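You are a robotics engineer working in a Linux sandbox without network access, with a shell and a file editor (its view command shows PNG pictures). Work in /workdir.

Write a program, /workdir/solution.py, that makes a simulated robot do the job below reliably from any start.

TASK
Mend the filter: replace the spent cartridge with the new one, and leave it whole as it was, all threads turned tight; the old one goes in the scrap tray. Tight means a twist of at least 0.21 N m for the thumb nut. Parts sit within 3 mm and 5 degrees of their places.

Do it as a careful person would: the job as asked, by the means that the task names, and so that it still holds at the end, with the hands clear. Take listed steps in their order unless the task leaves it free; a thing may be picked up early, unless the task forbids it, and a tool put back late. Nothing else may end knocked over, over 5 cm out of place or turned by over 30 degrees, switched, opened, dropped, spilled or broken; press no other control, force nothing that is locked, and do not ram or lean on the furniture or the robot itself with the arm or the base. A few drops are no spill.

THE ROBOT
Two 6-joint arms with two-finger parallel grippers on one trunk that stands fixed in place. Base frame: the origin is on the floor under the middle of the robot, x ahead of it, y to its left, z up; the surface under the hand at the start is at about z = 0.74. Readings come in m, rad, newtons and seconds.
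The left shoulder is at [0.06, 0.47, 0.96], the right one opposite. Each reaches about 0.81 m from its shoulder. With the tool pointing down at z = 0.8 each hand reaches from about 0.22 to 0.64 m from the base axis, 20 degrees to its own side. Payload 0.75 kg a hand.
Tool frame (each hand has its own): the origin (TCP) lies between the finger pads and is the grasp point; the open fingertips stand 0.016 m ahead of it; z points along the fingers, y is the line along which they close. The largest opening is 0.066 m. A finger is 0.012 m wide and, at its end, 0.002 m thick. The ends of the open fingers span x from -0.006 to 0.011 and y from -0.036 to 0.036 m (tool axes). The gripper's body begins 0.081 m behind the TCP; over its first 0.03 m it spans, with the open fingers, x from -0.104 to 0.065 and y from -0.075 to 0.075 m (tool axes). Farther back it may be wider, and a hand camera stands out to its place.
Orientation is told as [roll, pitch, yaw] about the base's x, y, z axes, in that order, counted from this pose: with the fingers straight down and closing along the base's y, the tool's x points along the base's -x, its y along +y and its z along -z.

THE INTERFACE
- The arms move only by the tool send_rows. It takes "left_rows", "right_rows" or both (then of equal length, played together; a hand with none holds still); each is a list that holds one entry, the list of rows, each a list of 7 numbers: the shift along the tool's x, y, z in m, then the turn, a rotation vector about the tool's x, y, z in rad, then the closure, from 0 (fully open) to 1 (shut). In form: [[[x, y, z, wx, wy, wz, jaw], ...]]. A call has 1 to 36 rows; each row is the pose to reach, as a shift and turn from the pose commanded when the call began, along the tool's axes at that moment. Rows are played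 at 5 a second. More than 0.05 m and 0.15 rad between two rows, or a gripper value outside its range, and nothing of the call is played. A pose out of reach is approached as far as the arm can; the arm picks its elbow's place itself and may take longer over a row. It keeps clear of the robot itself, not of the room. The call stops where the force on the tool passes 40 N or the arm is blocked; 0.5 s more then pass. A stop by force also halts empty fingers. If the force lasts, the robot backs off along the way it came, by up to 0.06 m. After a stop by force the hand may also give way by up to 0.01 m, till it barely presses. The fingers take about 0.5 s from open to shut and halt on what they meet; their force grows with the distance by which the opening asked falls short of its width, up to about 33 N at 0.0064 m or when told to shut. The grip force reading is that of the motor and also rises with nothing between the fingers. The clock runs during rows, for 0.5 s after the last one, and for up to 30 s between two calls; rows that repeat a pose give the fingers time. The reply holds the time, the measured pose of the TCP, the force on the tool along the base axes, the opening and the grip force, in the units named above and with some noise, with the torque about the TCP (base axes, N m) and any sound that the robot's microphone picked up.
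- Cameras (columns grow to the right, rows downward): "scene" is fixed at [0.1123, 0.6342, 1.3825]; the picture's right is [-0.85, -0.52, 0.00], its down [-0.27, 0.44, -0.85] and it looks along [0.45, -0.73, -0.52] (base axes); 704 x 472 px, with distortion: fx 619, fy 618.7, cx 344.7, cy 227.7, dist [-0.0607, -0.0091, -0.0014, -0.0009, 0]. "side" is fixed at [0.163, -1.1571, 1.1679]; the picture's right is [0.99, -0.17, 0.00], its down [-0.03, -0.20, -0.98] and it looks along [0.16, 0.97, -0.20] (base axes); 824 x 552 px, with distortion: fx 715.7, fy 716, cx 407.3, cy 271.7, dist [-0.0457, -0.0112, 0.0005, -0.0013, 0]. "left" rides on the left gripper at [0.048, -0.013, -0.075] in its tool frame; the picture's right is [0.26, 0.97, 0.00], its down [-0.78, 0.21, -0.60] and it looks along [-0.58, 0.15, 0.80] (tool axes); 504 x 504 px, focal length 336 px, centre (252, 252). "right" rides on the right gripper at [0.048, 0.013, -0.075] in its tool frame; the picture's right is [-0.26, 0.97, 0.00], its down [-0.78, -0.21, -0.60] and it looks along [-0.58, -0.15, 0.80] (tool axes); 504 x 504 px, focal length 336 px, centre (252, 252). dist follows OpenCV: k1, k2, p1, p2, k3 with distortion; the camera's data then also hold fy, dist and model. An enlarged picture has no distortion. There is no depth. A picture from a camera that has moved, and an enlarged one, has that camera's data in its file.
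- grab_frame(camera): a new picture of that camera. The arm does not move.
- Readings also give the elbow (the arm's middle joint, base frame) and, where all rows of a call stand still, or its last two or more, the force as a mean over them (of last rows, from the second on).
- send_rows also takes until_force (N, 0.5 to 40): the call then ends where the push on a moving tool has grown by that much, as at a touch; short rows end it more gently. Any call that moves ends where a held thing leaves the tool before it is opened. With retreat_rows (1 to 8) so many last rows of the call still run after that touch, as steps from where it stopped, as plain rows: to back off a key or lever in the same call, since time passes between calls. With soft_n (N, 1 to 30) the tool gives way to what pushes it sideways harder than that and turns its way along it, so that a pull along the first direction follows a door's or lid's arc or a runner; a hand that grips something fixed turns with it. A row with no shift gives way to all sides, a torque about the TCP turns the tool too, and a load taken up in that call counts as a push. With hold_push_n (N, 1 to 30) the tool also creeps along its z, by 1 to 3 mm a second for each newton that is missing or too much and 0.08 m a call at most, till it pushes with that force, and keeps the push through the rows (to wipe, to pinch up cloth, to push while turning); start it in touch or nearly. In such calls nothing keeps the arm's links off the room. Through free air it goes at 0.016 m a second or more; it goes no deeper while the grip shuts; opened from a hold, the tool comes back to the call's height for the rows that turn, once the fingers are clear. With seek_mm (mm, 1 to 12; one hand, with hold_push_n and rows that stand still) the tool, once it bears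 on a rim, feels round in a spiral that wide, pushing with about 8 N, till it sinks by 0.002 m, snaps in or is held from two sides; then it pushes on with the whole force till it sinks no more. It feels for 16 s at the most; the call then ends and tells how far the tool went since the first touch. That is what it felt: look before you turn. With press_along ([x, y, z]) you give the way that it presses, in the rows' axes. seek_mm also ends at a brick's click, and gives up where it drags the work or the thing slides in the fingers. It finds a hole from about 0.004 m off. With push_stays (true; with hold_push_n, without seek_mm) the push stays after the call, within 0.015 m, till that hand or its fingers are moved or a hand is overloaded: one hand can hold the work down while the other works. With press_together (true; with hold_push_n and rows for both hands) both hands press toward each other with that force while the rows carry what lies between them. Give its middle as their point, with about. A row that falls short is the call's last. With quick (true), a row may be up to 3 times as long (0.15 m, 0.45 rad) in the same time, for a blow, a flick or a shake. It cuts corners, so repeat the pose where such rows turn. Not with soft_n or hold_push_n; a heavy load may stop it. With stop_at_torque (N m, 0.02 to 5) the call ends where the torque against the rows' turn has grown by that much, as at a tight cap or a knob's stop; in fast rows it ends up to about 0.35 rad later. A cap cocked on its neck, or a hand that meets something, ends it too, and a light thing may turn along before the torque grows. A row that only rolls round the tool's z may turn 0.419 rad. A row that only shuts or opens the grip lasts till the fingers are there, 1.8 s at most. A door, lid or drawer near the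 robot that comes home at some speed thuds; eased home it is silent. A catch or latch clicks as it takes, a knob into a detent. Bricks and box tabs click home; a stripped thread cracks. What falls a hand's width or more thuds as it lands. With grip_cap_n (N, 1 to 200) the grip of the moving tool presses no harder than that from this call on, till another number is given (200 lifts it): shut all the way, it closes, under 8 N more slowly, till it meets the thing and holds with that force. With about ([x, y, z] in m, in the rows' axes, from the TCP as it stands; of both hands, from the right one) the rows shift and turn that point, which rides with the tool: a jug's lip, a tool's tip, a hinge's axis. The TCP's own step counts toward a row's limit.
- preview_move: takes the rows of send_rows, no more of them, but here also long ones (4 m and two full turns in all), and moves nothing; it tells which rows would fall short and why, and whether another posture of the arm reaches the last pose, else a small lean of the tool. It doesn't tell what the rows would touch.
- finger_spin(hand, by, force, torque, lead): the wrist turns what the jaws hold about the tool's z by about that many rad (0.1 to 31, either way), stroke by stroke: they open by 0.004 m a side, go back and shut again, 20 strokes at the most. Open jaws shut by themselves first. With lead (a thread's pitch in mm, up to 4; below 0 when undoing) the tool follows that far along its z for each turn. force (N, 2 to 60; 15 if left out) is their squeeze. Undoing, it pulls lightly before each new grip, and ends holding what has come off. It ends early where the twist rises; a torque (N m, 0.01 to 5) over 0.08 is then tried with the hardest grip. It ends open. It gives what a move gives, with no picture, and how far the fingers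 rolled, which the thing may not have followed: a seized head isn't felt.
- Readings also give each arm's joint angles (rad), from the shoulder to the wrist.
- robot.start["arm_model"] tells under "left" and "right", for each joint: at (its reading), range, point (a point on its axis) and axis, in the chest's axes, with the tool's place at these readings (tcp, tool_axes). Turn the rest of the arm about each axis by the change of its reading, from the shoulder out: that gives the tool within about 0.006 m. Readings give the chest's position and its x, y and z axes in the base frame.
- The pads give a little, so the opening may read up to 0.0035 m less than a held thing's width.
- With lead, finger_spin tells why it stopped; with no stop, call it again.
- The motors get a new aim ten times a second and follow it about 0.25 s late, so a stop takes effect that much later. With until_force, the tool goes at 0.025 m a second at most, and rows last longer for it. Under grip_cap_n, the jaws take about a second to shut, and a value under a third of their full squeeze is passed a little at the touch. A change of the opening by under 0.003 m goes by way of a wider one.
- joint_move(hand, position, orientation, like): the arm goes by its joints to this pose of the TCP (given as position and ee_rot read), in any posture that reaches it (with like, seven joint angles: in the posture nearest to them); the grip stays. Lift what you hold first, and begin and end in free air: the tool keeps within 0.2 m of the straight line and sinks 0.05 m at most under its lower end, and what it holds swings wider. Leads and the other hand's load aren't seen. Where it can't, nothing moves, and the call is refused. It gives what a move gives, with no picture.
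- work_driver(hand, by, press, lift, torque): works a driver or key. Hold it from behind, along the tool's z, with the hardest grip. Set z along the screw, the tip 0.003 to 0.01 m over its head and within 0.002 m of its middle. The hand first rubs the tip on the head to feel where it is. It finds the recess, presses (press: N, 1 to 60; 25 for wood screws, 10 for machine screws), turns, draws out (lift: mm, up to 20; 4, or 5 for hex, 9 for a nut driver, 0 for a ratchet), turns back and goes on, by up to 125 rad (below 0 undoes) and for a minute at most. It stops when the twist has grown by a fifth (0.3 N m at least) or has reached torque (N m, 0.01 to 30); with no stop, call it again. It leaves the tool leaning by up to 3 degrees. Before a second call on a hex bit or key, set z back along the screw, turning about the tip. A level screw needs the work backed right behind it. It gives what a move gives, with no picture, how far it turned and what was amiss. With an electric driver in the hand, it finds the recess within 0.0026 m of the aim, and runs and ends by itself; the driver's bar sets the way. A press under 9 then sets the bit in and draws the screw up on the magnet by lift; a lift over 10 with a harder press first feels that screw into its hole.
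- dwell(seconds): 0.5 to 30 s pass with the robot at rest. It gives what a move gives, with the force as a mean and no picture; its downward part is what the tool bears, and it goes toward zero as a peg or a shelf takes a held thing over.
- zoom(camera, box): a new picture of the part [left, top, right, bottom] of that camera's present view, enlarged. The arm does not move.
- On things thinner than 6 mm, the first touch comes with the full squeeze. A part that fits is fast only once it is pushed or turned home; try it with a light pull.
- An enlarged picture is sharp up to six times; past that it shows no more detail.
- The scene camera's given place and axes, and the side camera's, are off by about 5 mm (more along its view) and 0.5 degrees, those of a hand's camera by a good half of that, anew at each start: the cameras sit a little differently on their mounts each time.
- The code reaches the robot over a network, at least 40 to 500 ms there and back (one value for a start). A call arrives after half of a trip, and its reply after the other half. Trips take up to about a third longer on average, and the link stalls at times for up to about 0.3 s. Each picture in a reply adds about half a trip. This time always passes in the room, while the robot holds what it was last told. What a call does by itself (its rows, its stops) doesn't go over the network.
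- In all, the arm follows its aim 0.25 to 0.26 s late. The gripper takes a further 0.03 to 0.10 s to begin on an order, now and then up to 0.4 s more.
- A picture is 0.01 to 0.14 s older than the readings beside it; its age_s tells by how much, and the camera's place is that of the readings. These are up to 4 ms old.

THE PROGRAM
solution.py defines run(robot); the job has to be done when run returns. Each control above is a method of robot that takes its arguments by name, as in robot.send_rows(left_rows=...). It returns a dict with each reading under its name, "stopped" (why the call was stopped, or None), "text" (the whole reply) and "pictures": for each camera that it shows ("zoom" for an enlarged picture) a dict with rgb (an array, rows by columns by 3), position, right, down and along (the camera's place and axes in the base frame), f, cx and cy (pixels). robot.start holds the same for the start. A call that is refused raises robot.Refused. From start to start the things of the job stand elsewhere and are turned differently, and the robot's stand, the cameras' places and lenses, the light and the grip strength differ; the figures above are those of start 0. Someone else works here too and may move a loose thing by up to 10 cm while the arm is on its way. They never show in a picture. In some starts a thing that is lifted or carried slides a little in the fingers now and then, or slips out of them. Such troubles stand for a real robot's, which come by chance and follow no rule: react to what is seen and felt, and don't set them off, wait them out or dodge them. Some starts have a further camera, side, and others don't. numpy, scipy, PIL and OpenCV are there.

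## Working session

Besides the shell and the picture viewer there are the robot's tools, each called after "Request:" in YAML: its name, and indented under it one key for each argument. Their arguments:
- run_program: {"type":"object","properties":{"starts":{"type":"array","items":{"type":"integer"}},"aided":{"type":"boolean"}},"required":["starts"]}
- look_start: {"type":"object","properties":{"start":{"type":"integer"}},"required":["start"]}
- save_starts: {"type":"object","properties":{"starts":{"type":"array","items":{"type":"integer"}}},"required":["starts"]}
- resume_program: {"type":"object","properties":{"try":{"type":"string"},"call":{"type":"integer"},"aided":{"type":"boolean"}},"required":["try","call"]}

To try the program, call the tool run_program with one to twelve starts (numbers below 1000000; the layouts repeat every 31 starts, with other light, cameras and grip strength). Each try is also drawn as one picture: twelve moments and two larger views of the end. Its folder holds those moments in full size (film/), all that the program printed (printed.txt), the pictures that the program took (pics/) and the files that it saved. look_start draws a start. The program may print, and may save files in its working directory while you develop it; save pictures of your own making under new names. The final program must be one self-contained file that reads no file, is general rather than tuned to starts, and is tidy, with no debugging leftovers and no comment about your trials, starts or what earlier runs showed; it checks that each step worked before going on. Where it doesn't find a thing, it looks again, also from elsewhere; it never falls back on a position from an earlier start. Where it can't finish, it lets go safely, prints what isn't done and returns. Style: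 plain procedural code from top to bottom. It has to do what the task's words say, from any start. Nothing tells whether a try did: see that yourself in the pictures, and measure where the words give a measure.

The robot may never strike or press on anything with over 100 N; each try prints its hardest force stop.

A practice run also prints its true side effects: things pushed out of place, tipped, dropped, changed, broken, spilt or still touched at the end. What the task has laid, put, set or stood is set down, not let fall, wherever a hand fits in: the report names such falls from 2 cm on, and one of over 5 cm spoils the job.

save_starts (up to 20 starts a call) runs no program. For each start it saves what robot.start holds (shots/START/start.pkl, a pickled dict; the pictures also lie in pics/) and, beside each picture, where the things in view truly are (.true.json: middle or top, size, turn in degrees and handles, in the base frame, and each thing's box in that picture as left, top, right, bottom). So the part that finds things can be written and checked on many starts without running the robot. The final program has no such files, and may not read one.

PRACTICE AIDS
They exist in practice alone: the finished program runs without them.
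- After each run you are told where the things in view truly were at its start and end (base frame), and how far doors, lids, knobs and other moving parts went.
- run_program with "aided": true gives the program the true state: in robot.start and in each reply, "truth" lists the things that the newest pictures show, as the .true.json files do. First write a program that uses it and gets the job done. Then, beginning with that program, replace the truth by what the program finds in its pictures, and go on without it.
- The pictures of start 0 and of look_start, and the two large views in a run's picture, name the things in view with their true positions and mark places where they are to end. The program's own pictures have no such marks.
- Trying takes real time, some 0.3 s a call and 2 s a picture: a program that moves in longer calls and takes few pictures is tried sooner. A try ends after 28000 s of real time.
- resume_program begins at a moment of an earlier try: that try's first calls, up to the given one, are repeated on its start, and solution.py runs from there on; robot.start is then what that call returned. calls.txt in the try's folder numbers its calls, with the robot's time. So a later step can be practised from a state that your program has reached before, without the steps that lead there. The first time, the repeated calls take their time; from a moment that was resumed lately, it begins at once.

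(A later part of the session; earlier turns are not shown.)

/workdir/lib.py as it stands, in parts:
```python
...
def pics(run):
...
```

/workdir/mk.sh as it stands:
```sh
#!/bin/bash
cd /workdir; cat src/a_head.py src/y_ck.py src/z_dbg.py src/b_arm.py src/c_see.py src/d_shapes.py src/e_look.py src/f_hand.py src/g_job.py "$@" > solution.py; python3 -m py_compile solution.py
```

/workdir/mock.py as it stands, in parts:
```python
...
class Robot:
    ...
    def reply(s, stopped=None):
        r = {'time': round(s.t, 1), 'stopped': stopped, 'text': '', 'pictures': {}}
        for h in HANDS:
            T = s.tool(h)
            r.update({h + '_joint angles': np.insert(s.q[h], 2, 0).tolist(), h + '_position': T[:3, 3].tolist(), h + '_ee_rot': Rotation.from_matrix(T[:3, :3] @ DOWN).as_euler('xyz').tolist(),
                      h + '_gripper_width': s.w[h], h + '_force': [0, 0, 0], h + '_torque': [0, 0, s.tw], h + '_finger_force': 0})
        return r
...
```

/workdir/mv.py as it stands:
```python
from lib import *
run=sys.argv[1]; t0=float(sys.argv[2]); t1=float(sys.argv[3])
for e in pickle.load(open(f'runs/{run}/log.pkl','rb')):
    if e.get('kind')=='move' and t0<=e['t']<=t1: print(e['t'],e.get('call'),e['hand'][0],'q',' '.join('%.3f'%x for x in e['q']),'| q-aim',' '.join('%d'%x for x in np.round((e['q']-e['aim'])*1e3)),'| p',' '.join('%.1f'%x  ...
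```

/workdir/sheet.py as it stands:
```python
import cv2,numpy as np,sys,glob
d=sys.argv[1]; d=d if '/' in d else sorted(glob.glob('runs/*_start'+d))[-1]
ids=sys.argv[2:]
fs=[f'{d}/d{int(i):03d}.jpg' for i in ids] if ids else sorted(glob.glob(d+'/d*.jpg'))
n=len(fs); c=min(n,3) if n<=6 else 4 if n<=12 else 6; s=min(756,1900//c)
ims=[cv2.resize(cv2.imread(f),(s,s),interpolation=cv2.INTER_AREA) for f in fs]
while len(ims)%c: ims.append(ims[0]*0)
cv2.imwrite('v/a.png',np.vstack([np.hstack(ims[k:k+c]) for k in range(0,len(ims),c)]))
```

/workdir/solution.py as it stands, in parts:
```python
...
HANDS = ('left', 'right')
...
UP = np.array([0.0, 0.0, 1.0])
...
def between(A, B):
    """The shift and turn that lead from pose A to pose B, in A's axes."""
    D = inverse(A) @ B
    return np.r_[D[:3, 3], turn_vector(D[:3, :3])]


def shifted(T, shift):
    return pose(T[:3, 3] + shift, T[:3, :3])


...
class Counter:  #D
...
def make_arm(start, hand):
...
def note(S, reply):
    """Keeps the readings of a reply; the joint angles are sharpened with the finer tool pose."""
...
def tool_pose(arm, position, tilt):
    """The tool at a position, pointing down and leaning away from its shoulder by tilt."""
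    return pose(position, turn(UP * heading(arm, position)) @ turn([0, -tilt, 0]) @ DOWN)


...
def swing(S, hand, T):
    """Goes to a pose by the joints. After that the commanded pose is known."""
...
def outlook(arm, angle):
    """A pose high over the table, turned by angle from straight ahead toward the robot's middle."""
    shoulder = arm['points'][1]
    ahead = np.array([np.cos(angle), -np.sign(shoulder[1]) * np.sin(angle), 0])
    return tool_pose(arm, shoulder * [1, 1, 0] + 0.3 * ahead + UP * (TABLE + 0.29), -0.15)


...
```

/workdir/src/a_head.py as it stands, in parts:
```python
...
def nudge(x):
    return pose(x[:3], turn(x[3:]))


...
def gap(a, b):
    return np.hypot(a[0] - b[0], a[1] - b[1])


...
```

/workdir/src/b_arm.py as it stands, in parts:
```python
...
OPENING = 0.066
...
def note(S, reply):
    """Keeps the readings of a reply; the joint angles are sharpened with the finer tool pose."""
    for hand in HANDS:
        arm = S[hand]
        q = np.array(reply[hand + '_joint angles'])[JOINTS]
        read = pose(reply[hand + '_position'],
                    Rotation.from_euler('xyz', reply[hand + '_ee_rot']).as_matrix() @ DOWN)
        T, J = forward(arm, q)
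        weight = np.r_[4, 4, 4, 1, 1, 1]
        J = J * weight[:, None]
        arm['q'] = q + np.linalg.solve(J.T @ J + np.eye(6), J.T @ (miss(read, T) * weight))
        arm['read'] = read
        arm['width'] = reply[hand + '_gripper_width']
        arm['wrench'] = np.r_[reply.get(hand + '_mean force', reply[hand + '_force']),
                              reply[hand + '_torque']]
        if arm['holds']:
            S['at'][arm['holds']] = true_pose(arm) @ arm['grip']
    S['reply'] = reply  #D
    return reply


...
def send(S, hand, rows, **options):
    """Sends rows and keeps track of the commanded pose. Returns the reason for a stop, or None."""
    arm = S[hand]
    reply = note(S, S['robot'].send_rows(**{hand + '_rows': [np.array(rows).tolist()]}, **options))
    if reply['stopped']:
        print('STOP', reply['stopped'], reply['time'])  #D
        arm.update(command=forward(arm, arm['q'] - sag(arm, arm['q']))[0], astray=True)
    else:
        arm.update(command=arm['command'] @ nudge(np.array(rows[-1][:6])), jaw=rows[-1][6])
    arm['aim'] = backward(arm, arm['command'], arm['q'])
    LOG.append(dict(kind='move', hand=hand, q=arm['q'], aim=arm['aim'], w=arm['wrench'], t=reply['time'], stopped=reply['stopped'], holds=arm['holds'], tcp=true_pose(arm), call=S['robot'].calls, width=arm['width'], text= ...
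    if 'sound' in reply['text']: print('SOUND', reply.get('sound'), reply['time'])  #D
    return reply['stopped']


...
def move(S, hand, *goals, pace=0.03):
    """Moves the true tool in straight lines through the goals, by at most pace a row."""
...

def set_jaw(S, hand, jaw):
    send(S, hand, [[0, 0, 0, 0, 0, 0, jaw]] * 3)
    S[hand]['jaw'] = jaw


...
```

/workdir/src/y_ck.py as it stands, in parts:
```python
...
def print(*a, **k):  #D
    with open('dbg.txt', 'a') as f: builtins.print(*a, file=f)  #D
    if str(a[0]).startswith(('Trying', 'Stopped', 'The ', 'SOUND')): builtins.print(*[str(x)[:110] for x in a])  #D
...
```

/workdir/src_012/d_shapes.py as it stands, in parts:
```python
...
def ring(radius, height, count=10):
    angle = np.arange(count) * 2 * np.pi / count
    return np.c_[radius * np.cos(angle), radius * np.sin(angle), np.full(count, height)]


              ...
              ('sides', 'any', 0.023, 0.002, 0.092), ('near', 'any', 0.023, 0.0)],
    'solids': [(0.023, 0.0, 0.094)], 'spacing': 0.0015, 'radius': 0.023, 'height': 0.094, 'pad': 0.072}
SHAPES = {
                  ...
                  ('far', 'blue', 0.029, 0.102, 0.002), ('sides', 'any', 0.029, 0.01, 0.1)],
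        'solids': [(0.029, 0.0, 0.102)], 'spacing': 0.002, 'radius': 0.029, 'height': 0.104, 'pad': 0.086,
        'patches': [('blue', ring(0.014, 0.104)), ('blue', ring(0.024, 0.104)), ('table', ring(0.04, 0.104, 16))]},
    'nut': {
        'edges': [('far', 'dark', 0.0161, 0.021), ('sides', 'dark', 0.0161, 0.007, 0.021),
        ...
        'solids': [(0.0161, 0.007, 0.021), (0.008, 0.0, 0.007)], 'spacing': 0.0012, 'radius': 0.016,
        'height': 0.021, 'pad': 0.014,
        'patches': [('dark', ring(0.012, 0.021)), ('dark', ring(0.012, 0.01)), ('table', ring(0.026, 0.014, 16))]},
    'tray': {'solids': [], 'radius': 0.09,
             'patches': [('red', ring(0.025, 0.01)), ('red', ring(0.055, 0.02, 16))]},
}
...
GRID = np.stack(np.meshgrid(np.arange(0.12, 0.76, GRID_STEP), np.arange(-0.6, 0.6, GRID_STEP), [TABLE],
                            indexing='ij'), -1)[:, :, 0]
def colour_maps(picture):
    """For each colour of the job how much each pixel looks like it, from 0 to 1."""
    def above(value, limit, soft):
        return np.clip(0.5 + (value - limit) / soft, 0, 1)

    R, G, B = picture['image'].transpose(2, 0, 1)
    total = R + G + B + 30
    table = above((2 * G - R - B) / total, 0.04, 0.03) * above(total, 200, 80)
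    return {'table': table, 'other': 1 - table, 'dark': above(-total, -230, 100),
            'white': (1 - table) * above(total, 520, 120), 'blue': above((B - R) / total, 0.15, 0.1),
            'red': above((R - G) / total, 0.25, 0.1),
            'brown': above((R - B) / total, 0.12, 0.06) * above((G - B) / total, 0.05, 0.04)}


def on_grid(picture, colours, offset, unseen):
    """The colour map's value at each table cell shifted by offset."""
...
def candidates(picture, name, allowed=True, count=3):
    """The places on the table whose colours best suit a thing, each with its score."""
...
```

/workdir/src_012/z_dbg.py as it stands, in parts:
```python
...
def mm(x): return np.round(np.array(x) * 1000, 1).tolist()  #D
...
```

View /workdir/runs/015_start19/film.png

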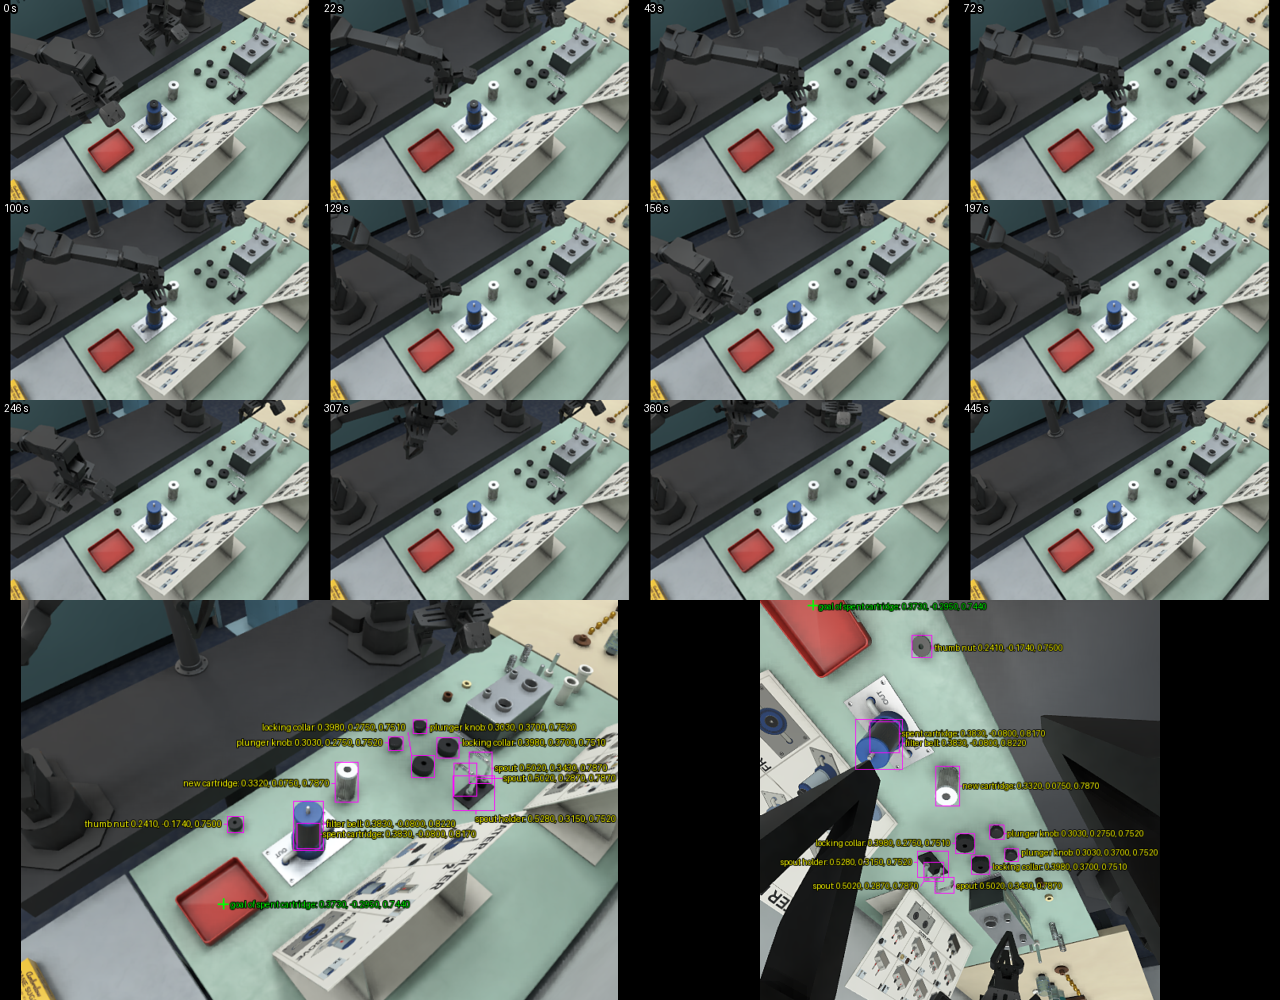

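```bash
cd /workdir; export OPENBLAS_NUM_THREADS=1; grep -v "candidate new\|see new" runs/015_start19/dbg.txt | sed -n '/^Trying/,$p' | cut -c1-150| sed -n 3,62p; python3 - <<'E'
from lib import *
P=pics('015_start19'); print([(n,p['name']) for n,p in P.items()][14:45])
E
grep -H "^spot" runs/015_*/dbg.txt | cut -c1-120
```

```text
  hand right fix [-1.3, -0.6, 0.6, -0.6, -0.6, -0.3] match 0.54 408
  see nut [-5.5, 3.6, -2.5, -1.4, -0.9] match 0.11 128
   truth [('new cartridge', [0.332, 0.075, 0.787], 0), ('filter bell', [0.383, -0.08, 0.822], 0), ('thumb nut', [0.241, -0.174, 0.75], 0), ('spent car
  candidate nut [170.0, -150.0, 740.0] 0.77
  see nut [-3.1, -6.4, -0.7, 0.6, 0.9] match 0.23 82
  candidate nut [171.7, -181.7, 740.0] 0.62
  see nut [-4.5, 1.4, 0.2, 0.1, 0.8] match 0.15 58
  candidate nut [170.0, -210.0, 740.0] 0.52
  see nut [-3.1, 1.2, 0.3, 0.1, -0.3] match 0.20 33
  candidate nut [325.0, -230.0, 740.0] 0.57
  see nut [0.8, -1.5, -0.2, 0.4, 0.4] match 0.23 128
  candidate nut [325.0, -210.0, 740.0] 0.66
  see nut [-5.5, -1.2, -0.3, 1.4, -1.3] match 0.18 128
  candidate nut [357.5, -210.0, 740.0] 0.61
  see nut [5.1, -1.7, 0.3, 3.1, 0.7] match 0.14 128
  candidate nut [325.0, -230.0, 740.0] 0.52
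  see nut [0.7, -2.4, -0.1, 0.2, -1.4] match 0.33 104
  candidate nut [170.0, -232.5, 740.0] 0.71
  see nut [3.6, 2.6, -0.7, -0.5, 1.6] match 0.08 128
  candidate nut [170.0, -170.0, 740.0] 0.69
  see nut [-0.9, -0.4, -0.3, -1.0, 3.5] match 0.11 128
  candidate nut [170.0, -202.5, 740.0] 0.68
  see nut [-0.6, 1.2, 0.0, -0.4, 0.8] match 0.07 128
  candidate nut [235.0, -167.5, 740.0] 0.97
  see nut [-0.8, -1.6, -0.3, 0.2, 0.2] match 0.76 128
  candidate nut [318.3, -211.7, 740.0] 0.65
  see nut [0.3, -9.7, 2.7, 2.2, -0.3] match 0.26 128
  candidate nut [165.0, -220.0, 740.0] 0.65
  see nut [-1.9, 1.6, -0.5, -0.2, -2.2] match 0.18 89
  hand right fix [0.5, 0.3, 0.2, 0.6, 1.1, 0.8] match 0.56 394
  see nut [3.8, 1.7, 1.0, 0.6, 1.5] match 0.70 128
  see nut [-0.0, -0.0, 0.0, 1.9, 1.3] match 0.71 128
  see nut [0.0, 0.4, -0.1, -0.9, 2.5] match 0.69 128
Trying again: the fingers missed the thumb nut
   truth [('new cartridge', [0.332, 0.075, 0.787], 0), ('filter bell', [0.383, -0.08, 0.822], 0), ('thumb nut', [0.241, -0.174, 0.75], 0), ('spent car
  hand right fix [-0.5, -0.4, 0.3, 0.9, -0.3, -0.0] match 0.55 418
  see nut [-3.2, -3.3, -4.3, -1.1, 1.2] match 0.15 128
   truth [('new cartridge', [0.332, 0.075, 0.787], 0), ('filter bell', [0.383, -0.08, 0.822], 0), ('thumb nut', [0.241, -0.174, 0.75], 0), ('spent car
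  candidate nut [170.0, -205.0, 740.0] 0.75
  see nut [-2.9, 8.8, 0.8, -0.5, 1.3] match 0.12 114
  candidate nut [170.0, -130.0, 740.0] 0.74
  see nut [-2.6, -1.9, 0.7, 0.6, -0.3] match 0.12 109
  candidate nut [170.0, -170.0, 740.0] 0.72
  see nut [-3.0, 2.6, 0.8, 0.0, 0.4] match 0.12 128
  candidate nut [325.0, -230.0, 740.0] 0.55
  see nut [0.9, -1.8, -0.2, -0.2, 0.9] match 0.25 128
  candidate nut [325.0, -210.0, 740.0] 0.65
  see nut [-0.2, -0.8, -0.3, 2.1, 0.1] match 0.18 128
  candidate nut [357.5, -210.0, 740.0] 0.6
  see nut [4.4, 1.0, 0.4, -1.0, 0.5] match 0.17 128
  candidate nut [170.0, -262.5, 740.0] 0.65
  see nut [-1.9, 0.5, -0.0, 0.0, 0.5] match 0.11 128
  candidate nut [170.0, -165.0, 740.0] 0.65
  see nut [-1.8, 3.5, -0.1, -1.0, 2.6] match 0.12 128
  candidate nut [170.0, -210.0, 740.0] 0.65
  see nut [-1.0, 1.8, 0.1, 0.3, -0.4] match 0.06 128
  candidate nut [235.0, -167.5, 740.0] 0.97
  see nut [-0.8, -1.4, -0.0, 0.5, 0.4] match 0.78 128
  candidate nut [318.3, -211.7, 740.0] 0.66
  see nut [0.5, -9.9, 2.8, 2.2, -0.2] match 0.28 128
[(15, 'survey'), (16, 'survey'), (17, 'grip'), (18, 'grip'), (19, 'mishap'), (20, 'locate'), (21, 'on rod?'), (22, 'survey'), (23, 'survey'), (24, 'survey'), (25, 'survey'), (26, 'survey'), (27, 'survey'), (28, 'survey'), (29, 'survey'), (30, 'survey'), (31, 'survey'), (32, 'survey'), (33, 'survey'), (34, 'survey'), (35, 'survey'), (36, 'locate'), (37, 'nut'), (38, 'nut'), (39, 'nut'), (40, 'mishap'), (41, 'locate'), (42, 'on rod?'), (43, 'survey'), (44, 'survey'), (45, 'survey')]
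runs/015_start0/dbg.txt:spot [-95.9, 263.6, 0.0] margins [17.8, 61.4, 655.9, 120.5, 15.1, 318.9]
runs/015_start0/dbg.txt:spot [39.1, 173.6, 0.0] margins [18.0, 223.5, 169.4, 48.0, 19.1, 237.5, 75.2]
runs/015_start1/dbg.txt:spot [-141.3, -281.9, 0.0] margins [-7.6, 3.1, 830.7, 155.3, 293.9, -7.6]
runs/015_start1/dbg.txt:spot [-131.3, -61.9, 0.0] margins [15.0, 173.6, 319.1, 15.2, 106.2, 60.5, 135.6]
runs/015_start1/dbg.txt:spot [-131.3, -216.9, 0.0] margins [-6.0, 52.4, 682.7, 123.5]
runs/015_start10/dbg.txt:spot [-67.6, 273.6, 0.0] margins [16.5, 44.8, 705.6, 121.8, 16.5, 329.2]
runs/015_start10/dbg.txt:spot [-117.6, -86.4, 0.0] margins [15.0, 215.2, 194.5, 16.0, 83.4, 29.7, 278.5]
runs/015_start13/dbg.txt:spot [128.5, 96.5, 0.0] margins [-15.1, 283.5, -10.4, 0.7, 61.0, 183.7]
runs/015_start13/dbg.txt:spot [-131.5, 61.5, 0.0] margins [15.0, 100.2, 539.3, 15.2, 16.5, 165.6, 177.7]
runs/015_start18/dbg.txt:spot [-137.3, -115.6, 0.0] margins [-0.1, 64.1, 647.7, 19.5, 98.4, 1.8]
runs/015_start18/dbg.txt:spot [137.7, -140.6, 0.0] margins [14.9, 259.1, 62.8, 66.8, 240.2, 24.9, 190.5]
runs/015_start18/dbg.txt:spot [-132.3, -200.6, 0.0] margins [5.9, 2.9, 831.2, 110.3]
runs/015_start19/dbg.txt:spot [-141.4, -90.6, 0.0] margins [5.9, 74.3, 617.2, 7.9, 112.1, 5.4]
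runs/015_start2/dbg.txt:spot [-83.9, 205.1, 0.0] margins [19.4, 78.0, 605.9, 61.5, 66.9, 266.4]
runs/015_start2/dbg.txt:spot [11.1, 170.1, 0.0] margins [20.9, 176.3, 311.1, 40.4, 102.4, 242.1, 15.4]
runs/015_start23/dbg.txt:spot [-154.0, -280.1, 0.0] margins [-9.1, -3.8, 851.3, 159.6, 323.9, -12.4]
runs/015_start23/dbg.txt:spot [-124.0, -75.1, 0.0] margins [15.0, 159.1, 362.8, 14.9, 158.5, 34.2, 123.1]
runs/015_start3/dbg.txt:spot [-75.4, 259.5, 0.0] margins [15.0, 96.1, 551.7, 110.2, 42.9, 322.2]
runs/015_start3/dbg.txt:spot [-130.4, 64.5, 0.0] margins [15.0, 204.5, 226.6, 15.4, 93.1, 166.5, 117.6]
runs/015_start3/dbg.txt:spot [-135.4, -235.5, 0.0] margins [-3.0, 52.8, 681.7, 141.7]
runs/015_start4/dbg.txt:spot [-134.8, 174.7, -0.0] margins [10.5, 80.0, 600.1, 60.6, 10.9, 251.4]
runs/015_start4/dbg.txt:spot [-129.8, 64.7, -0.0] margins [15.0, 159.2, 362.3, 15.0, 119.3, 166.7, 24.6]
runs/015_start7/dbg.txt:spot [-132.8, 258.5, 0.0] margins [15.0, 33.3, 740.1, 130.6, 16.4, 328.1]
runs/015_start7/dbg.txt:spot [-122.8, 78.5, 0.0] margins [15.0, 148.0, 396.0, 15.7, 32.0, 174.1, 95.2]
```

```bash
cd /workdir; export OPENBLAS_NUM_THREADS=1; python3 sheet.py runs/015_start19 22 23 33 37 39 40; python3 mv.py 015_start19 185 215
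```

```text
186.4 115 l q 0.502 -0.079 1.780 0.040 1.567 -0.016 | q-aim 0 20 3 3 7 8 | p 322.7 325.8 1028.6 | F -1 -0 -1 w 0.0661 
189.6 116 r q 0.890 0.412 1.402 -0.005 1.305 -0.017 | q-aim 5 19 6 -4 4 4 | p 354.8 -105.0 939.4 | F -0 0 -2 w 0.0659 
193.4 118 r q 1.044 0.260 2.121 -0.005 0.740 -0.016 | q-aim -1 16 12 -3 -4 1 | p 233.7 -171.8 818.4 | F 0 1 -1 w 0.0659 
195.2 120 r q 1.037 0.269 2.100 -0.001 0.754 -0.019 | q-aim -2 20 5 1 2 -1 | p 237.8 -168.7 819.5 | F 0 1 -1 w 0.0659 
196.6 122 r q 1.040 0.318 2.112 -0.002 0.698 -0.017 | q-aim 1 -92 -5 -1 128 1 | p 236.4 -169.5 800.1 | F 0 1 1 w 0.0659 
198.2 123 r q 1.039 0.304 2.115 -0.003 0.727 -0.018 | q-aim 0 -107 -2 -1 157 0 | p 234.2 -173.8 804.5 | F 0 -0 0 w 0.0659 
200.0 125 r q 1.038 0.295 2.119 -0.005 0.751 -0.017 | q-aim -1 -117 4 -3 180 0 | p 232.1 -178.6 806.9 | F 0 1 1 w 0.0659 
201.6 126 r q 1.040 0.293 2.114 -0.004 0.780 -0.018 | q-aim 1 -118 -2 -2 210 0 | p 229.8 -180.9 808.8 | F -1 -2 1 w 0.0659 
203.5 127 r q 1.040 0.293 2.114 -0.001 0.771 -0.018 | q-aim 1 -118 -1 1 201 0 | p 230.2 -179.4 808.5 | F 0 -0 1 w 0.0001 
205.2 129 r q 1.040 0.294 2.115 -0.002 0.770 -0.016 | q-aim 1 -118 -1 0 200 2 | p 230.3 -179.6 808.4 | F -0 -0 1 w 0.0662 
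208.8 130 r q 0.891 0.229 1.555 -0.010 1.252 -0.010 | q-aim 4 18 -128 -9 205 9 | p 337.3 -128.4 976.7 | F 0 2 0 w 0.0662 
211.8 133 r q 1.002 -0.058 1.597 -0.003 1.796 -0.017 | q-aim 3 57 -199 -1 228 2 | p 222.9 -214.7 1078.5 | F 0 -0 -1 w 0.0662 
214.5 135 r q 0.614 -0.049 1.594 -0.030 1.796 -0.009 | q-aim 20 65 -200 -26 228 15 | p 310.0 -297.6 1076.5 | F 1 1 -0 w 0.0662 
```

View /workdir/v/a.png

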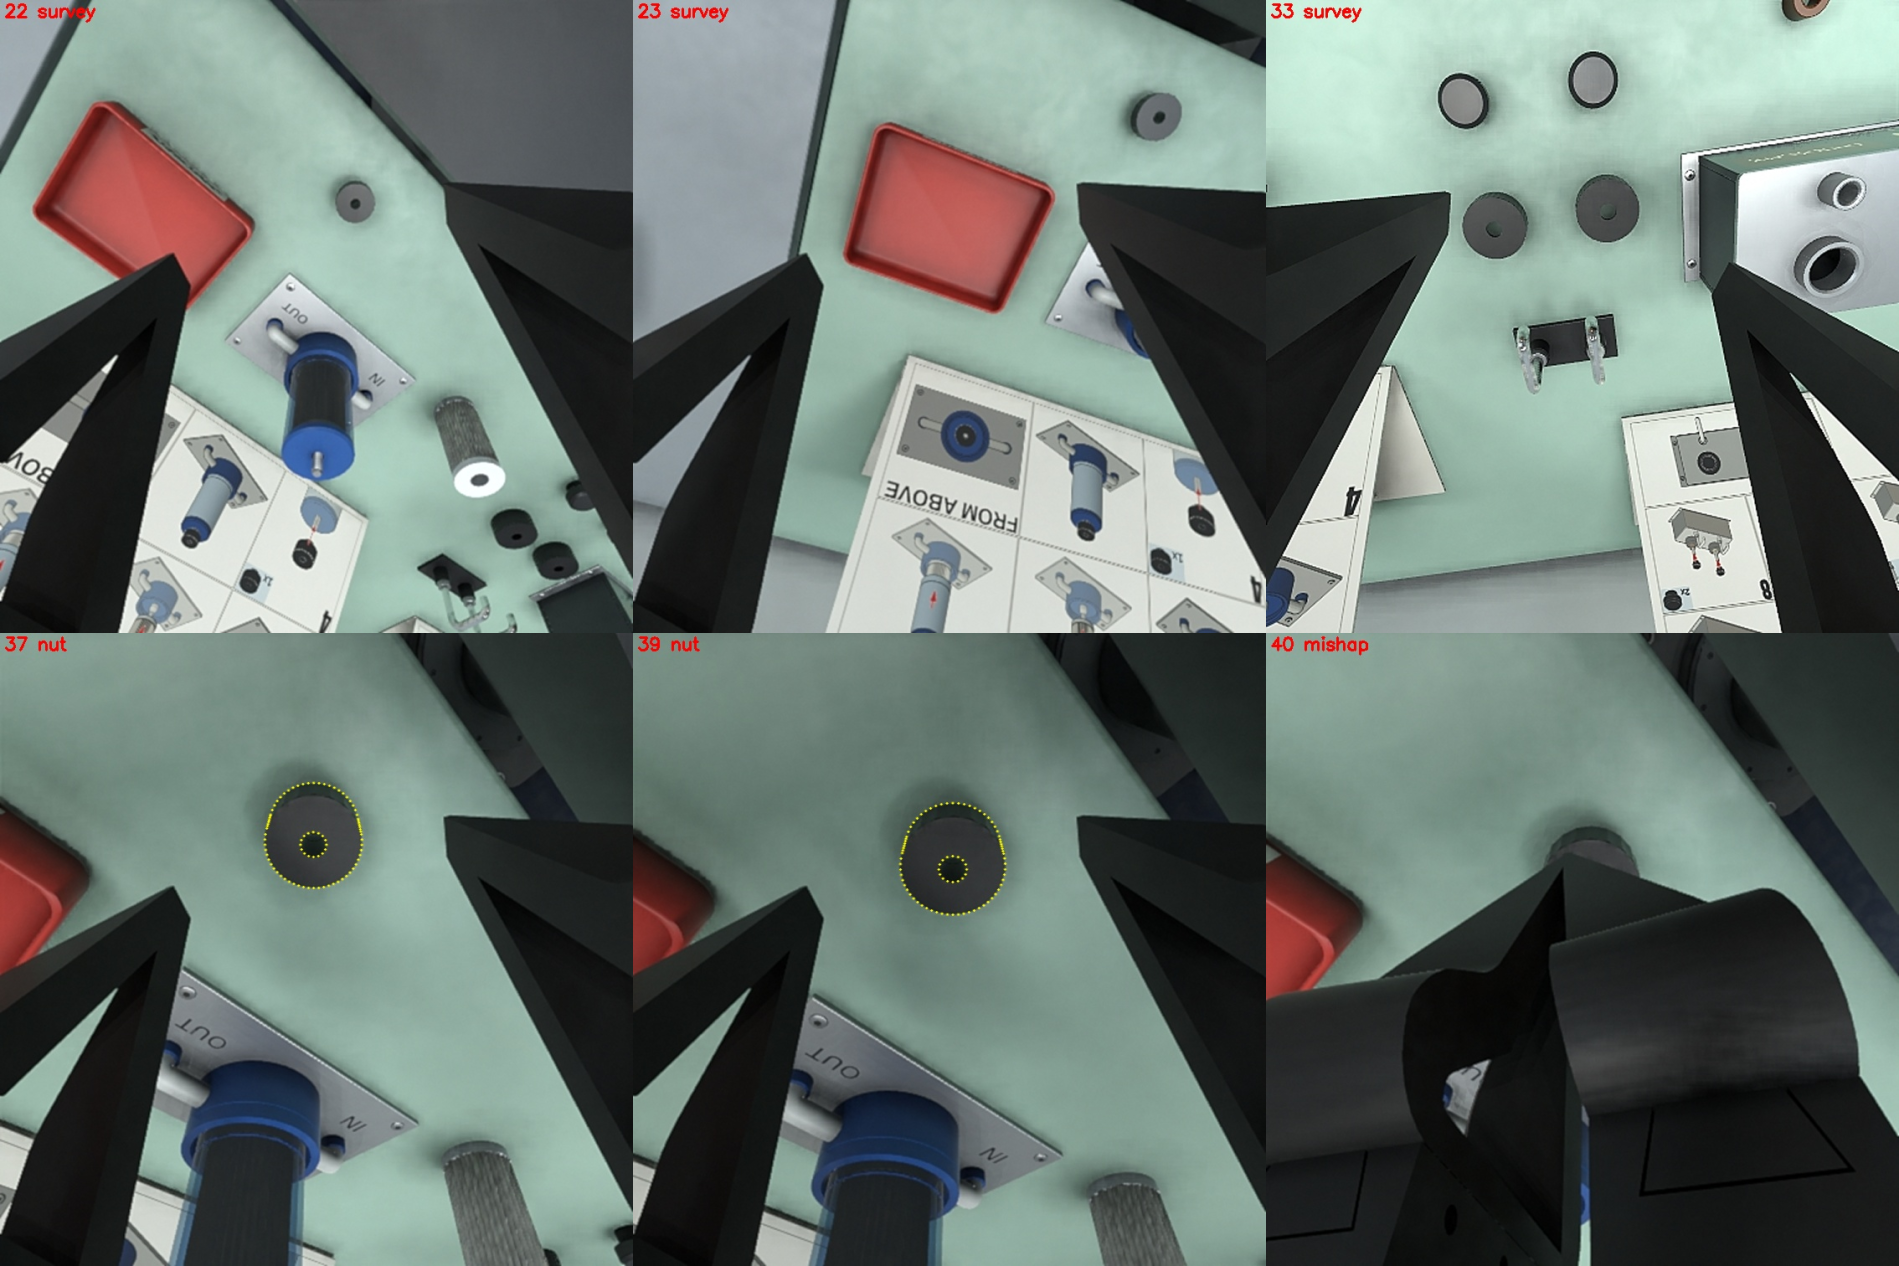

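```bash
cd /workdir; cp solution.py solution_015.py; cp -r src src_015; cat > x_prev.py <<'E'
def run(robot):
    import builtins
    robot = Counter(robot)
    S = {'robot': robot, 'at': {}, 'working': None, 'lost': None, 'mounted': {}}
    start = robot.start
    for hand in HANDS: S[hand] = make_arm(start, hand)
    note(S, start)
    builtins.print(start['arm_model']['right']['point'][1], start['chest position'])
    for hand in HANDS: swing(S, hand, outlook(S[hand], 0.5))
    hand = 'right'; arm = S[hand]; first = True
    for z in (0.762, 0.83):
      for tilt in (-0.3, 0.0, 0.15, 0.35):
        line = ''
        for y in (-0.3, -0.2, -0.1, 0.0, 0.1):
            lo, hi = 0.16, 0.36
            for _ in range(4):
                x = (lo + hi) / 2
                T = tool_pose(arm, np.array([x, y, z + 0.01]), tilt)
                rows = [[*between(arm['command'], shifted(T, UP * d)), 0.0] for d in (0.15, 0.0)]
                r = robot.preview_move(right_rows=[rows])
                bad = 'body' in r['text']
                if first or (bad and S.get('k', 0) < 1): builtins.print(x, y, {k: v for k, v in r.items() if k != 'pictures'}); first = False; S['k'] = int(bad)
                lo, hi = (x, hi) if bad else (lo, x)
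            line += ' %.3f' % hi
        builtins.print('z', z, 'tilt', tilt, line)
E
./mk.sh x_prev.py
```

```text
(no output)
```

Request:
run_program:
  starts: [19]

```text
start 19: the program ran to its end; ended at 13 s after 162 calls; force stops 0; side effects: none; picture: runs/016_start19/film.png
truly, at the start (base frame, m): new cartridge middle [0.332, 0.075, 0.787], turned 86.0 degrees; filter bell middle [0.383, -0.08, 0.822], turned -90.0 degrees; thumb nut middle [0.383, -0.08, 0.884], turned -90.0 degrees; spent cartridge middle [0.383, -0.08, 0.817], turned -90.0 degrees; scrap top [0.373, -0.295, 0.744], turned -90.0 degrees; scrap tray middle [0.373, -0.295, 0.754], turned -90.0 degrees; leaflet middle [0.617, -0.075, 0.873], turned -91.0 degrees; plunger knob middle [0.303, 0.275, 0.752], turned -90.0 degrees; locking collar middle [0.398, 0.275, 0.751], turned -90.0 degrees; spout middle [0.502, 0.287, 0.787], turned -90.0 degrees; shipping label middle [0.481, -0.642, 0.815], turned -90.0 degrees; plunger knob middle [0.303, 0.37, 0.752], turned -90.0 degrees
truly, at the end (base frame, m): new cartridge middle [0.332, 0.075, 0.787], turned 86.0 degrees; filter bell middle [0.383, -0.08, 0.822], turned -90.0 degrees; thumb nut middle [0.383, -0.08, 0.884], turned -90.0 degrees; spent cartridge middle [0.383, -0.08, 0.817], turned -90.0 degrees; scrap top [0.373, -0.295, 0.744], turned -90.0 degrees; plunger knob middle [0.303, 0.37, 0.752], turned -90.0 degrees; plunger knob middle [0.303, 0.275, 0.752], turned -90.0 degrees; scrap tray middle [0.373, -0.295, 0.754], turned -90.0 degrees; locking collar middle [0.398, 0.37, 0.751], turned -90.0 degrees; locking collar middle [0.398, 0.275, 0.751], turned -90.0 degrees; spout middle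 [0.502, 0.343, 0.787], turned -90.0 degrees; spout middle [0.502, 0.287, 0.787], turned -90.0 degrees; spout holder middle [0.528, 0.315, 0.752], turned -90.0 degrees; shipping label middle [0.481, -0.642, 0.815], turned -90.0 degrees; cane sugar box middle [0.298, -0.662, 0.755], turned 3.0 degrees; leaflet middle [0.617, -0.075, 0.873], turned -91.0 degrees
[0.06, -0.47, 0.0] [-0.0002, -0.0, 0.9599]
0.26 -0.3 {'stopped': None, 'text': 'every row is in reach', 'every row is in reach': ''}
0.21000000000000002 -0.3 {'stopped': None, 'text': "right hand would fall short: row 2 (row 2: the arm would meet the robot's body; short by 0.079 m and 0.0 rad; no clear posture reaches the last pose from here)", 'right hand would fall short': "row 2 (row 2: the arm would meet the robot's body; short by 0.079 m and 0.0 rad; no clear posture reaches the last pose from here)"}
z 0.762 tilt -0.3  0.235 0.235 0.247 0.247 0.172
z 0.762 tilt 0.0  0.247 0.247 0.247 0.247 0.210
z 0.762 tilt 0.15  0.247 0.247 0.247 0.247 0.247
z 0.762 tilt 0.35  0.260 0.260 0.260 0.260 0.260
z 0.83 tilt -0.3  0.223 0.223 0.223 0.223 0.172
z 0.83 tilt 0.0  0.223 0.223 0.223 0.223 0.172
z 0.83 tilt 0.15  0.223 0.223 0.223 0.223 0.223
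z 0.83 tilt 0.35  0.223 0.223 0.223 0.223 0.223
```

```bash
cd /workdir; cat > x_prev.py <<'E'
def run(robot):
    import builtins
    robot = Counter(robot)
    S = {'robot': robot, 'at': {}, 'working': None, 'lost': None, 'mounted': {}}
    start = robot.start
    for hand in HANDS: S[hand] = make_arm(start, hand)
    note(S, start)
    for hand in HANDS: swing(S, hand, outlook(S[hand], 0.5))
    hand = 'right'; arm = S[hand]
    def tell():
        builtins.print({k: v for k, v in S['reply'].items() if k not in ('pictures', 'truth', 'text') and not k.startswith(('left', 'right_', 'chest'))}, mm(arm['q'] - arm['aim']))
    for jaw in (0.1, 0.18, 0.37, 0.66, 0.0):
        set_jaw(S, hand, jaw); builtins.print(jaw, arm['width'], S['reply']['right_finger_force'])
    for jaw in (0.2, 0.37, 0.66, 0.0):
        set_jaw(S, 'left', jaw); builtins.print(jaw, S['left']['width'], S['reply']['left_finger_force'])
    for p in ([0.3, -0.17, 0.85], [0.235, -0.17, 0.83], [0.235, -0.17, 0.775], [0.3, -0.17, 0.85], [0.215, -0.17, 0.85], [0.215, -0.17, 0.79], [0.3, -0.2, 0.9]):
        try: move(S, hand, tool_pose(arm, np.array(p), 0.0))
        except Mishap as m: builtins.print(m)
        tell()
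E
./mk.sh x_prev.py; python3 - <<'E'
import json,glob
for s in range(31):
    th={t['name']:t for f in glob.glob(f'/workdir/shots/{s}/pics/*.true.json') for t in json.load(open(f))['things']}
    if not th: continue
    b=th['filter bell']['centre']; n=th['new cartridge']['centre']; l=th.get('leaflet',{})
    print(s,b[:2],[round(n[0]-b[0],3),round(n[1]-b[1],3)],l.get('centre'),l.get('size'),l.get('yaw'))
E
```

```text
0 [0.433, 0.02] [-0.086, 0.093] None None None
1 [0.433, -0.03] [-0.077, 0.158] None None None
2 [0.433, 0.07] [-0.13, -0.009] None None None
3 [0.433, 0.02] [0.075, 0.136] None None None
4 [0.483, 0.07] [-0.005, 0.272] None None None
5 [0.433, 0.12] [0.016, 0.263] [0.713, 0.194, 0.873] [0.42, 0.193, 0.265] -84.0
6 [0.433, 0.02] [-0.135, -0.011] [0.632, 0.109, 0.873] [0.42, 0.193, 0.265] -90.0
7 [0.483, 0.07] [0.003, 0.16] None None None
8 [0.433, 0.07] [-0.132, 0.089] None None None
9 [0.433, 0.02] [-0.017, 0.199] [0.705, -0.067, 0.873] [0.42, 0.193, 0.265] -95.0
10 [0.433, 0.12] [-0.068, 0.107] [0.644, 0.055, 0.873] [0.42, 0.193, 0.265] -90.0
11 [0.433, 0.02] [0.117, 0.205] [0.63, -0.051, 0.873] [0.42, 0.193, 0.265] -80.0
12 [0.433, 0.02] [-0.116, 0.24] [0.676, 0.112, 0.873] [0.42, 0.193, 0.265] -97.0
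13 [0.433, 0.12] [-0.066, 0.181] None None None
14 [0.433, 0.02] [-0.003, 0.206] None None None
15 [0.433, 0.02] [-0.117, -0.046] [0.65, -0.043, 0.873] [0.42, 0.193, 0.265] -88.0
16 [0.483, 0.07] [-0.011, 0.188] None None None
17 [0.483, 0.07] [-0.072, 0.178] None None None
18 [0.383, -0.08] [-0.102, 0.131] None None None
19 [0.383, -0.08] [-0.051, 0.155] [0.617, -0.075, 0.873] [0.42, 0.193, 0.265] -91.0
20 [0.433, 0.07] [-0.134, 0.158] None None None
21 [0.433, 0.12] [-0.097, -0.077] [0.687, 0.034, 0.873] [0.42, 0.193, 0.265] -90.0
22 [0.483, 0.07] [-0.105, -0.012] None None None
23 [0.433, -0.03] [0.021, 0.161] None None None
24 [0.383, -0.08] [-0.045, 0.261] None None None
25 [0.433, 0.02] [-0.106, 0.146] [0.635, -0.054, 0.873] [0.42, 0.193, 0.265] -81.0
26 [0.433, 0.07] [-0.098, 0.198] None None None
27 [0.433, 0.02] [-0.147, 0.085] [0.661, 0.043, 0.873] [0.42, 0.193, 0.265] -90.0
28 [0.433, 0.02] [-0.1, 0.206] None None None
29 [0.433, -0.03] [0.088, 0.173] None None None
30 [0.483, 0.07] [-0.039, 0.154] [0.744, 0.173, 0.873] [0.42, 0.193, 0.265] -101.0
```

Request:
run_program:
  starts: [19]
  aided: true

```text
start 19: the program ran to its end; ended at 29 s after 18 calls; force stops 0; side effects: none; picture: runs/017_start19/film.png
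truly, at the start (base frame, m): new cartridge middle [0.332, 0.075, 0.787], turned 86.0 degrees; filter bell middle [0.383, -0.08, 0.822], turned -90.0 degrees; thumb nut middle [0.383, -0.08, 0.884], turned -90.0 degrees; spent cartridge middle [0.383, -0.08, 0.817], turned -90.0 degrees; scrap top [0.373, -0.295, 0.744], turned -90.0 degrees; scrap tray middle [0.373, -0.295, 0.754], turned -90.0 degrees; leaflet middle [0.617, -0.075, 0.873], turned -91.0 degrees; plunger knob middle [0.303, 0.275, 0.752], turned -90.0 degrees; locking collar middle [0.398, 0.275, 0.751], turned -90.0 degrees; spout middle [0.502, 0.287, 0.787], turned -90.0 degrees; shipping label middle [0.481, -0.642, 0.815], turned -90.0 degrees; plunger knob middle [0.303, 0.37, 0.752], turned -90.0 degrees
truly, at the end (base frame, m): new cartridge middle [0.332, 0.075, 0.787], turned 86.0 degrees; filter bell middle [0.383, -0.08, 0.822], turned -90.0 degrees; thumb nut middle [0.383, -0.08, 0.884], turned -90.0 degrees; spent cartridge middle [0.383, -0.08, 0.817], turned -90.0 degrees; scrap top [0.373, -0.295, 0.744], turned -90.0 degrees; scrap tray middle [0.373, -0.295, 0.754], turned -90.0 degrees; plunger knob middle [0.303, 0.37, 0.752], turned -90.0 degrees; plunger knob middle [0.303, 0.275, 0.752], turned -90.0 degrees; locking collar middle [0.398, 0.37, 0.751], turned -90.0 degrees; locking collar middle [0.398, 0.275, 0.751], turned -90.0 degrees; spout middle [0.502, 0.343, 0.787], turned -90.0 degrees; spout middle [0.502, 0.287, 0.787], turned -90.0 degrees; spout holder middle [0.528, 0.315, 0.752], turned -90.0 degrees; leaflet middle [0.617, -0.075, 0.873], turned -91.0 degrees
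0.1 0.0589 0.0
0.18 0.0538 0.1
0.37 0.042 0.1
0.66 0.0222 0.0
0.0 0.0661 0.0
0.2 0.053 0.1
0.37 0.0419 0.1
0.66 0.022 0.0
0.0 0.0661 0.1
{'stopped': None, 'time': 18.3, "right joints allow a turn about the tool's z of": [2.967, -2.967]} [-1.2, 16.5, 8.4, -2.3, -1.7, 0.8]
{'stopped': None, 'time': 20.3, "right joints allow a turn about the tool's z of": [2.967, -2.967]} [2.1, 6.1, 15.1, -2.1, -4.1, -1.2]
{'stopped': None, 'time': 21.4, 'right hand out of reach, approached as far as the arm can': "row 3 (row 3: the arm would meet the robot's body; short by 0.029 m and 0.0 rad)", "right joints allow a turn about the tool's z of": [2.094, 0.0]} [1.6, -69.1, 4.9, -2.1, 85.7, 3.1]
{'stopped': None, 'time': 23.4, "right joints allow a turn about the tool's z of": [2.967, -2.967]} [-5.4, -29.1, -7.3, -0.0, 78.7, 2.5]
{'stopped': None, 'time': 25.4, "right joints allow a turn about the tool's z of": [2.967, -2.967]} [-0.3, -42.0, -16.8, 0.1, 92.7, 0.8]
{'stopped': None, 'time': 26.6, 'right hand out of reach, approached as far as the arm can': "row 3 (row 3: the arm would meet the robot's body; short by 0.012 m and 0.0 rad)", "right joints allow a turn about the tool's z of": [2.967, -2.967]} [-0.5, -153.6, -28.9, 1.5, 230.2, -2.2]
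{'stopped': None, 'time': 29.0, "right joints allow a turn about the tool's z of": [2.967, -2.967]} [-0.3, -58.1, -100.8, -8.8, 225.6, 9.8]
```

```bash
cd /workdir; python3 - <<'E'
import re
def sub(f, a, b, n=1):
    s=open('src/'+f).read(); assert s.count(a)>=1, (f,a); open('src/'+f,'w').write(s.replace(a,b) if n==0 else s.replace(a,b,n))
# arm
sub('b_arm.py', """        arm['width'] = reply[hand + '_gripper_width']
""", """        arm['width'], arm['squeeze'] = reply[hand + '_gripper_width'], reply[hand + '_finger_force']
""")
sub('b_arm.py', """    if reply['stopped']:
        print('STOP', reply['stopped'], reply['time'])  #D
""", """    stopped = reply['stopped'] or ('a pose was out of reach' if 'out of reach' in reply['text'] else None)
    if stopped:
        print('STOP', reply['text'].splitlines()[-3:], reply['time'])  #D
""")
sub('b_arm.py', "stopped=reply['stopped'], holds", "stopped=stopped, squeeze=arm['squeeze'], holds")
sub('b_arm.py', """text=reply['text'] if reply['stopped'] or 'sound' in reply['text'] else ''))  #D
    if 'sound' in reply['text']: print('SOUND', reply.get('sound'), reply['time'])  #D
    return reply['stopped']""", """text=reply['text'] if stopped or 'heard' in reply else ''))  #D
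    if 'heard' in reply: print('SOUND', reply['heard'], reply['time'])  #D
    return stopped""")
sub('b_arm.py', """def set_jaw(S, hand, jaw):
    send(S, hand, [[0, 0, 0, 0, 0, 0, jaw]] * 3)
    S[hand]['jaw'] = jaw
""", """def set_jaw(S, hand, opening):
    S[hand]['jaw'] = 1 - opening / OPENING
    send(S, hand, [[0, 0, 0, 0, 0, 0, S[hand]['jaw']]] * 3)
""")
sub('b_arm.py', "arm.update(command=arm['command'] @ nudge(np.array(rows[-1][:6])), jaw=rows[-1][6])", "arm['command'] = arm['command'] @ nudge(np.array(rows[-1][:6]))")
# shapes
sub('d_shapes.py', "'radius': 0.023, 'height': 0.094, 'pad': 0.072}", "'radius': 0.023, 'height': 0.094, 'pad': 0.072,\n    'shut': 0.041}")
sub('d_shapes.py', "'height': 0.104, 'pad': 0.086,\n", "'height': 0.104, 'pad': 0.086,\n        'shut': 0.053,\n")
sub('d_shapes.py', "'height': 0.021, 'pad': 0.014,\n", "'height': 0.021, 'pad': 0.014, 'shut': 0.0225,\n")
sub('d_shapes.py', "[('dark', ring(0.012, 0.021)), ('dark', ring(0.012, 0.01)),", "[('other', ring(0.012, 0.021)), ('other', ring(0.012, 0.01)),")
sub('d_shapes.py', "[('red', ring(0.025, 0.01)), ('red', ring(0.055, 0.02, 16))]", "[('ruddy', ring(0.025, 0.01)), ('red', ring(0.055, 0.02, 16))]")
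sub('d_shapes.py', """    return {'table': table,""", """    red = above((R - G) / total, 0.12, 0.06) * above((B - G) / total, -0.05, 0.04)
    brown = above((R - B) / total, 0.12, 0.06) * above((G - B) / total, 0.05, 0.04)
    return {'table': table,""")
sub('d_shapes.py', """            'red': above((R - G) / total, 0.25, 0.1),
            'brown': above((R - B) / total, 0.12, 0.06) * above((G - B) / total, 0.05, 0.04)}""", """            'red': red, 'brown': brown, 'ruddy': np.maximum(red, brown)}""")
E
cat > t1.py <<'E'
from lib import *
for run in sorted(glob.glob('runs/015_*')):
    P=pics(run[5:]); out=[]; g=[]
    for n,p in P.items():
        th=p['things']
        if p['name']=='survey':
            c=candidates(p,'tray',count=2)
            ref=P[max(P)]['things']['tray'][:3,3]
            out+=['%d:%s %.2f%s'%(n,np.round((q-ref)[:2]*1e3).astype(int).tolist(),s,'*' if 'tray' in th and gap(th['spent'][:3,3],ref)<0.03 else '') for q,s in c if s>0.7]
        if p['name']=='grip' and 'tray' in th and gap(th['spent'][:3,3],th['tray'][:3,3])<0.02 and th['spent'][2,3]>0.85:
            shares = on_grid(p, colour_maps(p)['red'], 0, -1.0); pl=th['tray'][:3,3]
            shares = shares[(np.linalg.norm((GRID - pl)[..., :2], axis=2) < 0.04) & (shares >= 0)]; g.append((len(shares),int((shares<0.5).sum())))
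    print(run,out[:9],g[:3])
E
OPENBLAS_NUM_THREADS=1 python3 t1.py
```

```text
runs/015_start0 ['3:[-2, 41] 0.84', '4:[0, 18] 1.00', '8:[19, 24] 1.00', '23:[28, 51] 1.00', '29:[25, 26] 1.00', '29:[28, -47] 0.75', '39:[-2, 38] 0.88', '40:[1, 16] 1.00'] [(0, 0)]
runs/015_start1 ['3:[-2, 0] 1.00', '3:[-10, 59] 0.74', '9:[-3, 4] 1.00', '21:[-3, 4] 1.00', '31:[-3, 4] 1.00', '33:[-1, -4] 1.00', '33:[-3, 59] 0.71', '46:[-2, -3] 1.00', '46:[-3, 59] 0.71'] [(145, 34), (144, 33), (149, 37)]
runs/015_start10 ['3:[-6, 12] 1.00', '4:[-3, -11] 0.91', '8:[-1, 8] 0.98', '14:[0, 10] 0.98', '20:[-1, 14] 0.98', '30:[-1, 3] 0.98', '53:[0, 14] 0.90*'] [(0, 0)]
runs/015_start13 ['3:[7, 0] 1.00', '4:[12, -19] 0.92', '8:[2, 2] 1.00', '14:[9, 24] 0.98', '20:[2, 2] 1.00', '30:[2, 1] 1.00'] [(0, 0)]
runs/015_start16 ['3:[17, 14] 1.00', '4:[14, -4] 1.00', '8:[-2, -3] 1.00'] []
runs/015_start18 ['3:[-6, 15] 1.00', '8:[-4, -5] 0.97', '9:[-1, 15] 1.00', '10:[-6, -5] 0.85', '14:[-2, 4] 1.00', '16:[-8, 23] 0.86', '20:[-2, 1] 0.93', '21:[-1, 18] 1.00', '22:[-6, -5] 0.85'] [(151, 24), (156, 27), (170, 37)]
runs/015_start19 ['3:[2, -5] 1.00', '3:[-4, -86] 0.77', '8:[1, -39] 0.96', '9:[4, -22] 1.00', '10:[-14, -39] 0.83', '14:[4, -41] 1.00', '16:[1, -11] 0.91', '22:[1, -41] 0.95', '23:[4, -21] 1.00'] []
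runs/015_start2 ['3:[3, -2] 1.00', '4:[2, -35] 0.99', '8:[14, -10] 1.00', '14:[16, 12] 1.00', '14:[24, -79] 0.73', '20:[15, -8] 1.00', '20:[19, -71] 0.80', '30:[3, -3] 1.00', '31:[2, -35] 1.00'] [(0, 0)]
runs/015_start23 ['3:[-5, 22] 1.00', '8:[-3, -13] 0.72', '9:[0, 18] 1.00', '14:[-3, -5] 0.87', '21:[0, 18] 1.00', '30:[-2, -15] 0.73', '31:[0, 17] 1.00', '39:[-1, -11] 0.71', '40:[0, 18] 1.00'] [(170, 36)]
runs/015_start3 ['3:[-2, 3] 1.00', '3:[-12, 65] 0.74', '9:[3, 0] 1.00', '20:[-2, 3] 1.00', '20:[-11, 62] 0.75', '32:[3, 0] 1.00', '34:[-2, 0] 1.00', '34:[-11, 62] 0.74', '47:[-2, 0] 1.00'] [(24, 1), (29, 0), (40, 2)]
runs/015_start4 ['3:[3, 19] 0.91', '4:[7, -1] 1.00', '8:[-2, -1] 1.00', '14:[-1, 5] 1.00', '20:[0, 4] 1.00', '31:[-2, -2] 1.00', '34:[6, 15] 0.89', '35:[7, 0] 1.00', '39:[-1, 20] 1.00'] []
runs/015_start7 ['3:[-5, 3] 1.00', '4:[-3, -29] 1.00', '8:[5, -13] 1.00', '20:[5, -9] 1.00', '26:[5, -10] 1.00', '36:[-6, 2] 1.00', '37:[-4, -31] 1.00'] [(0, 0)]
```

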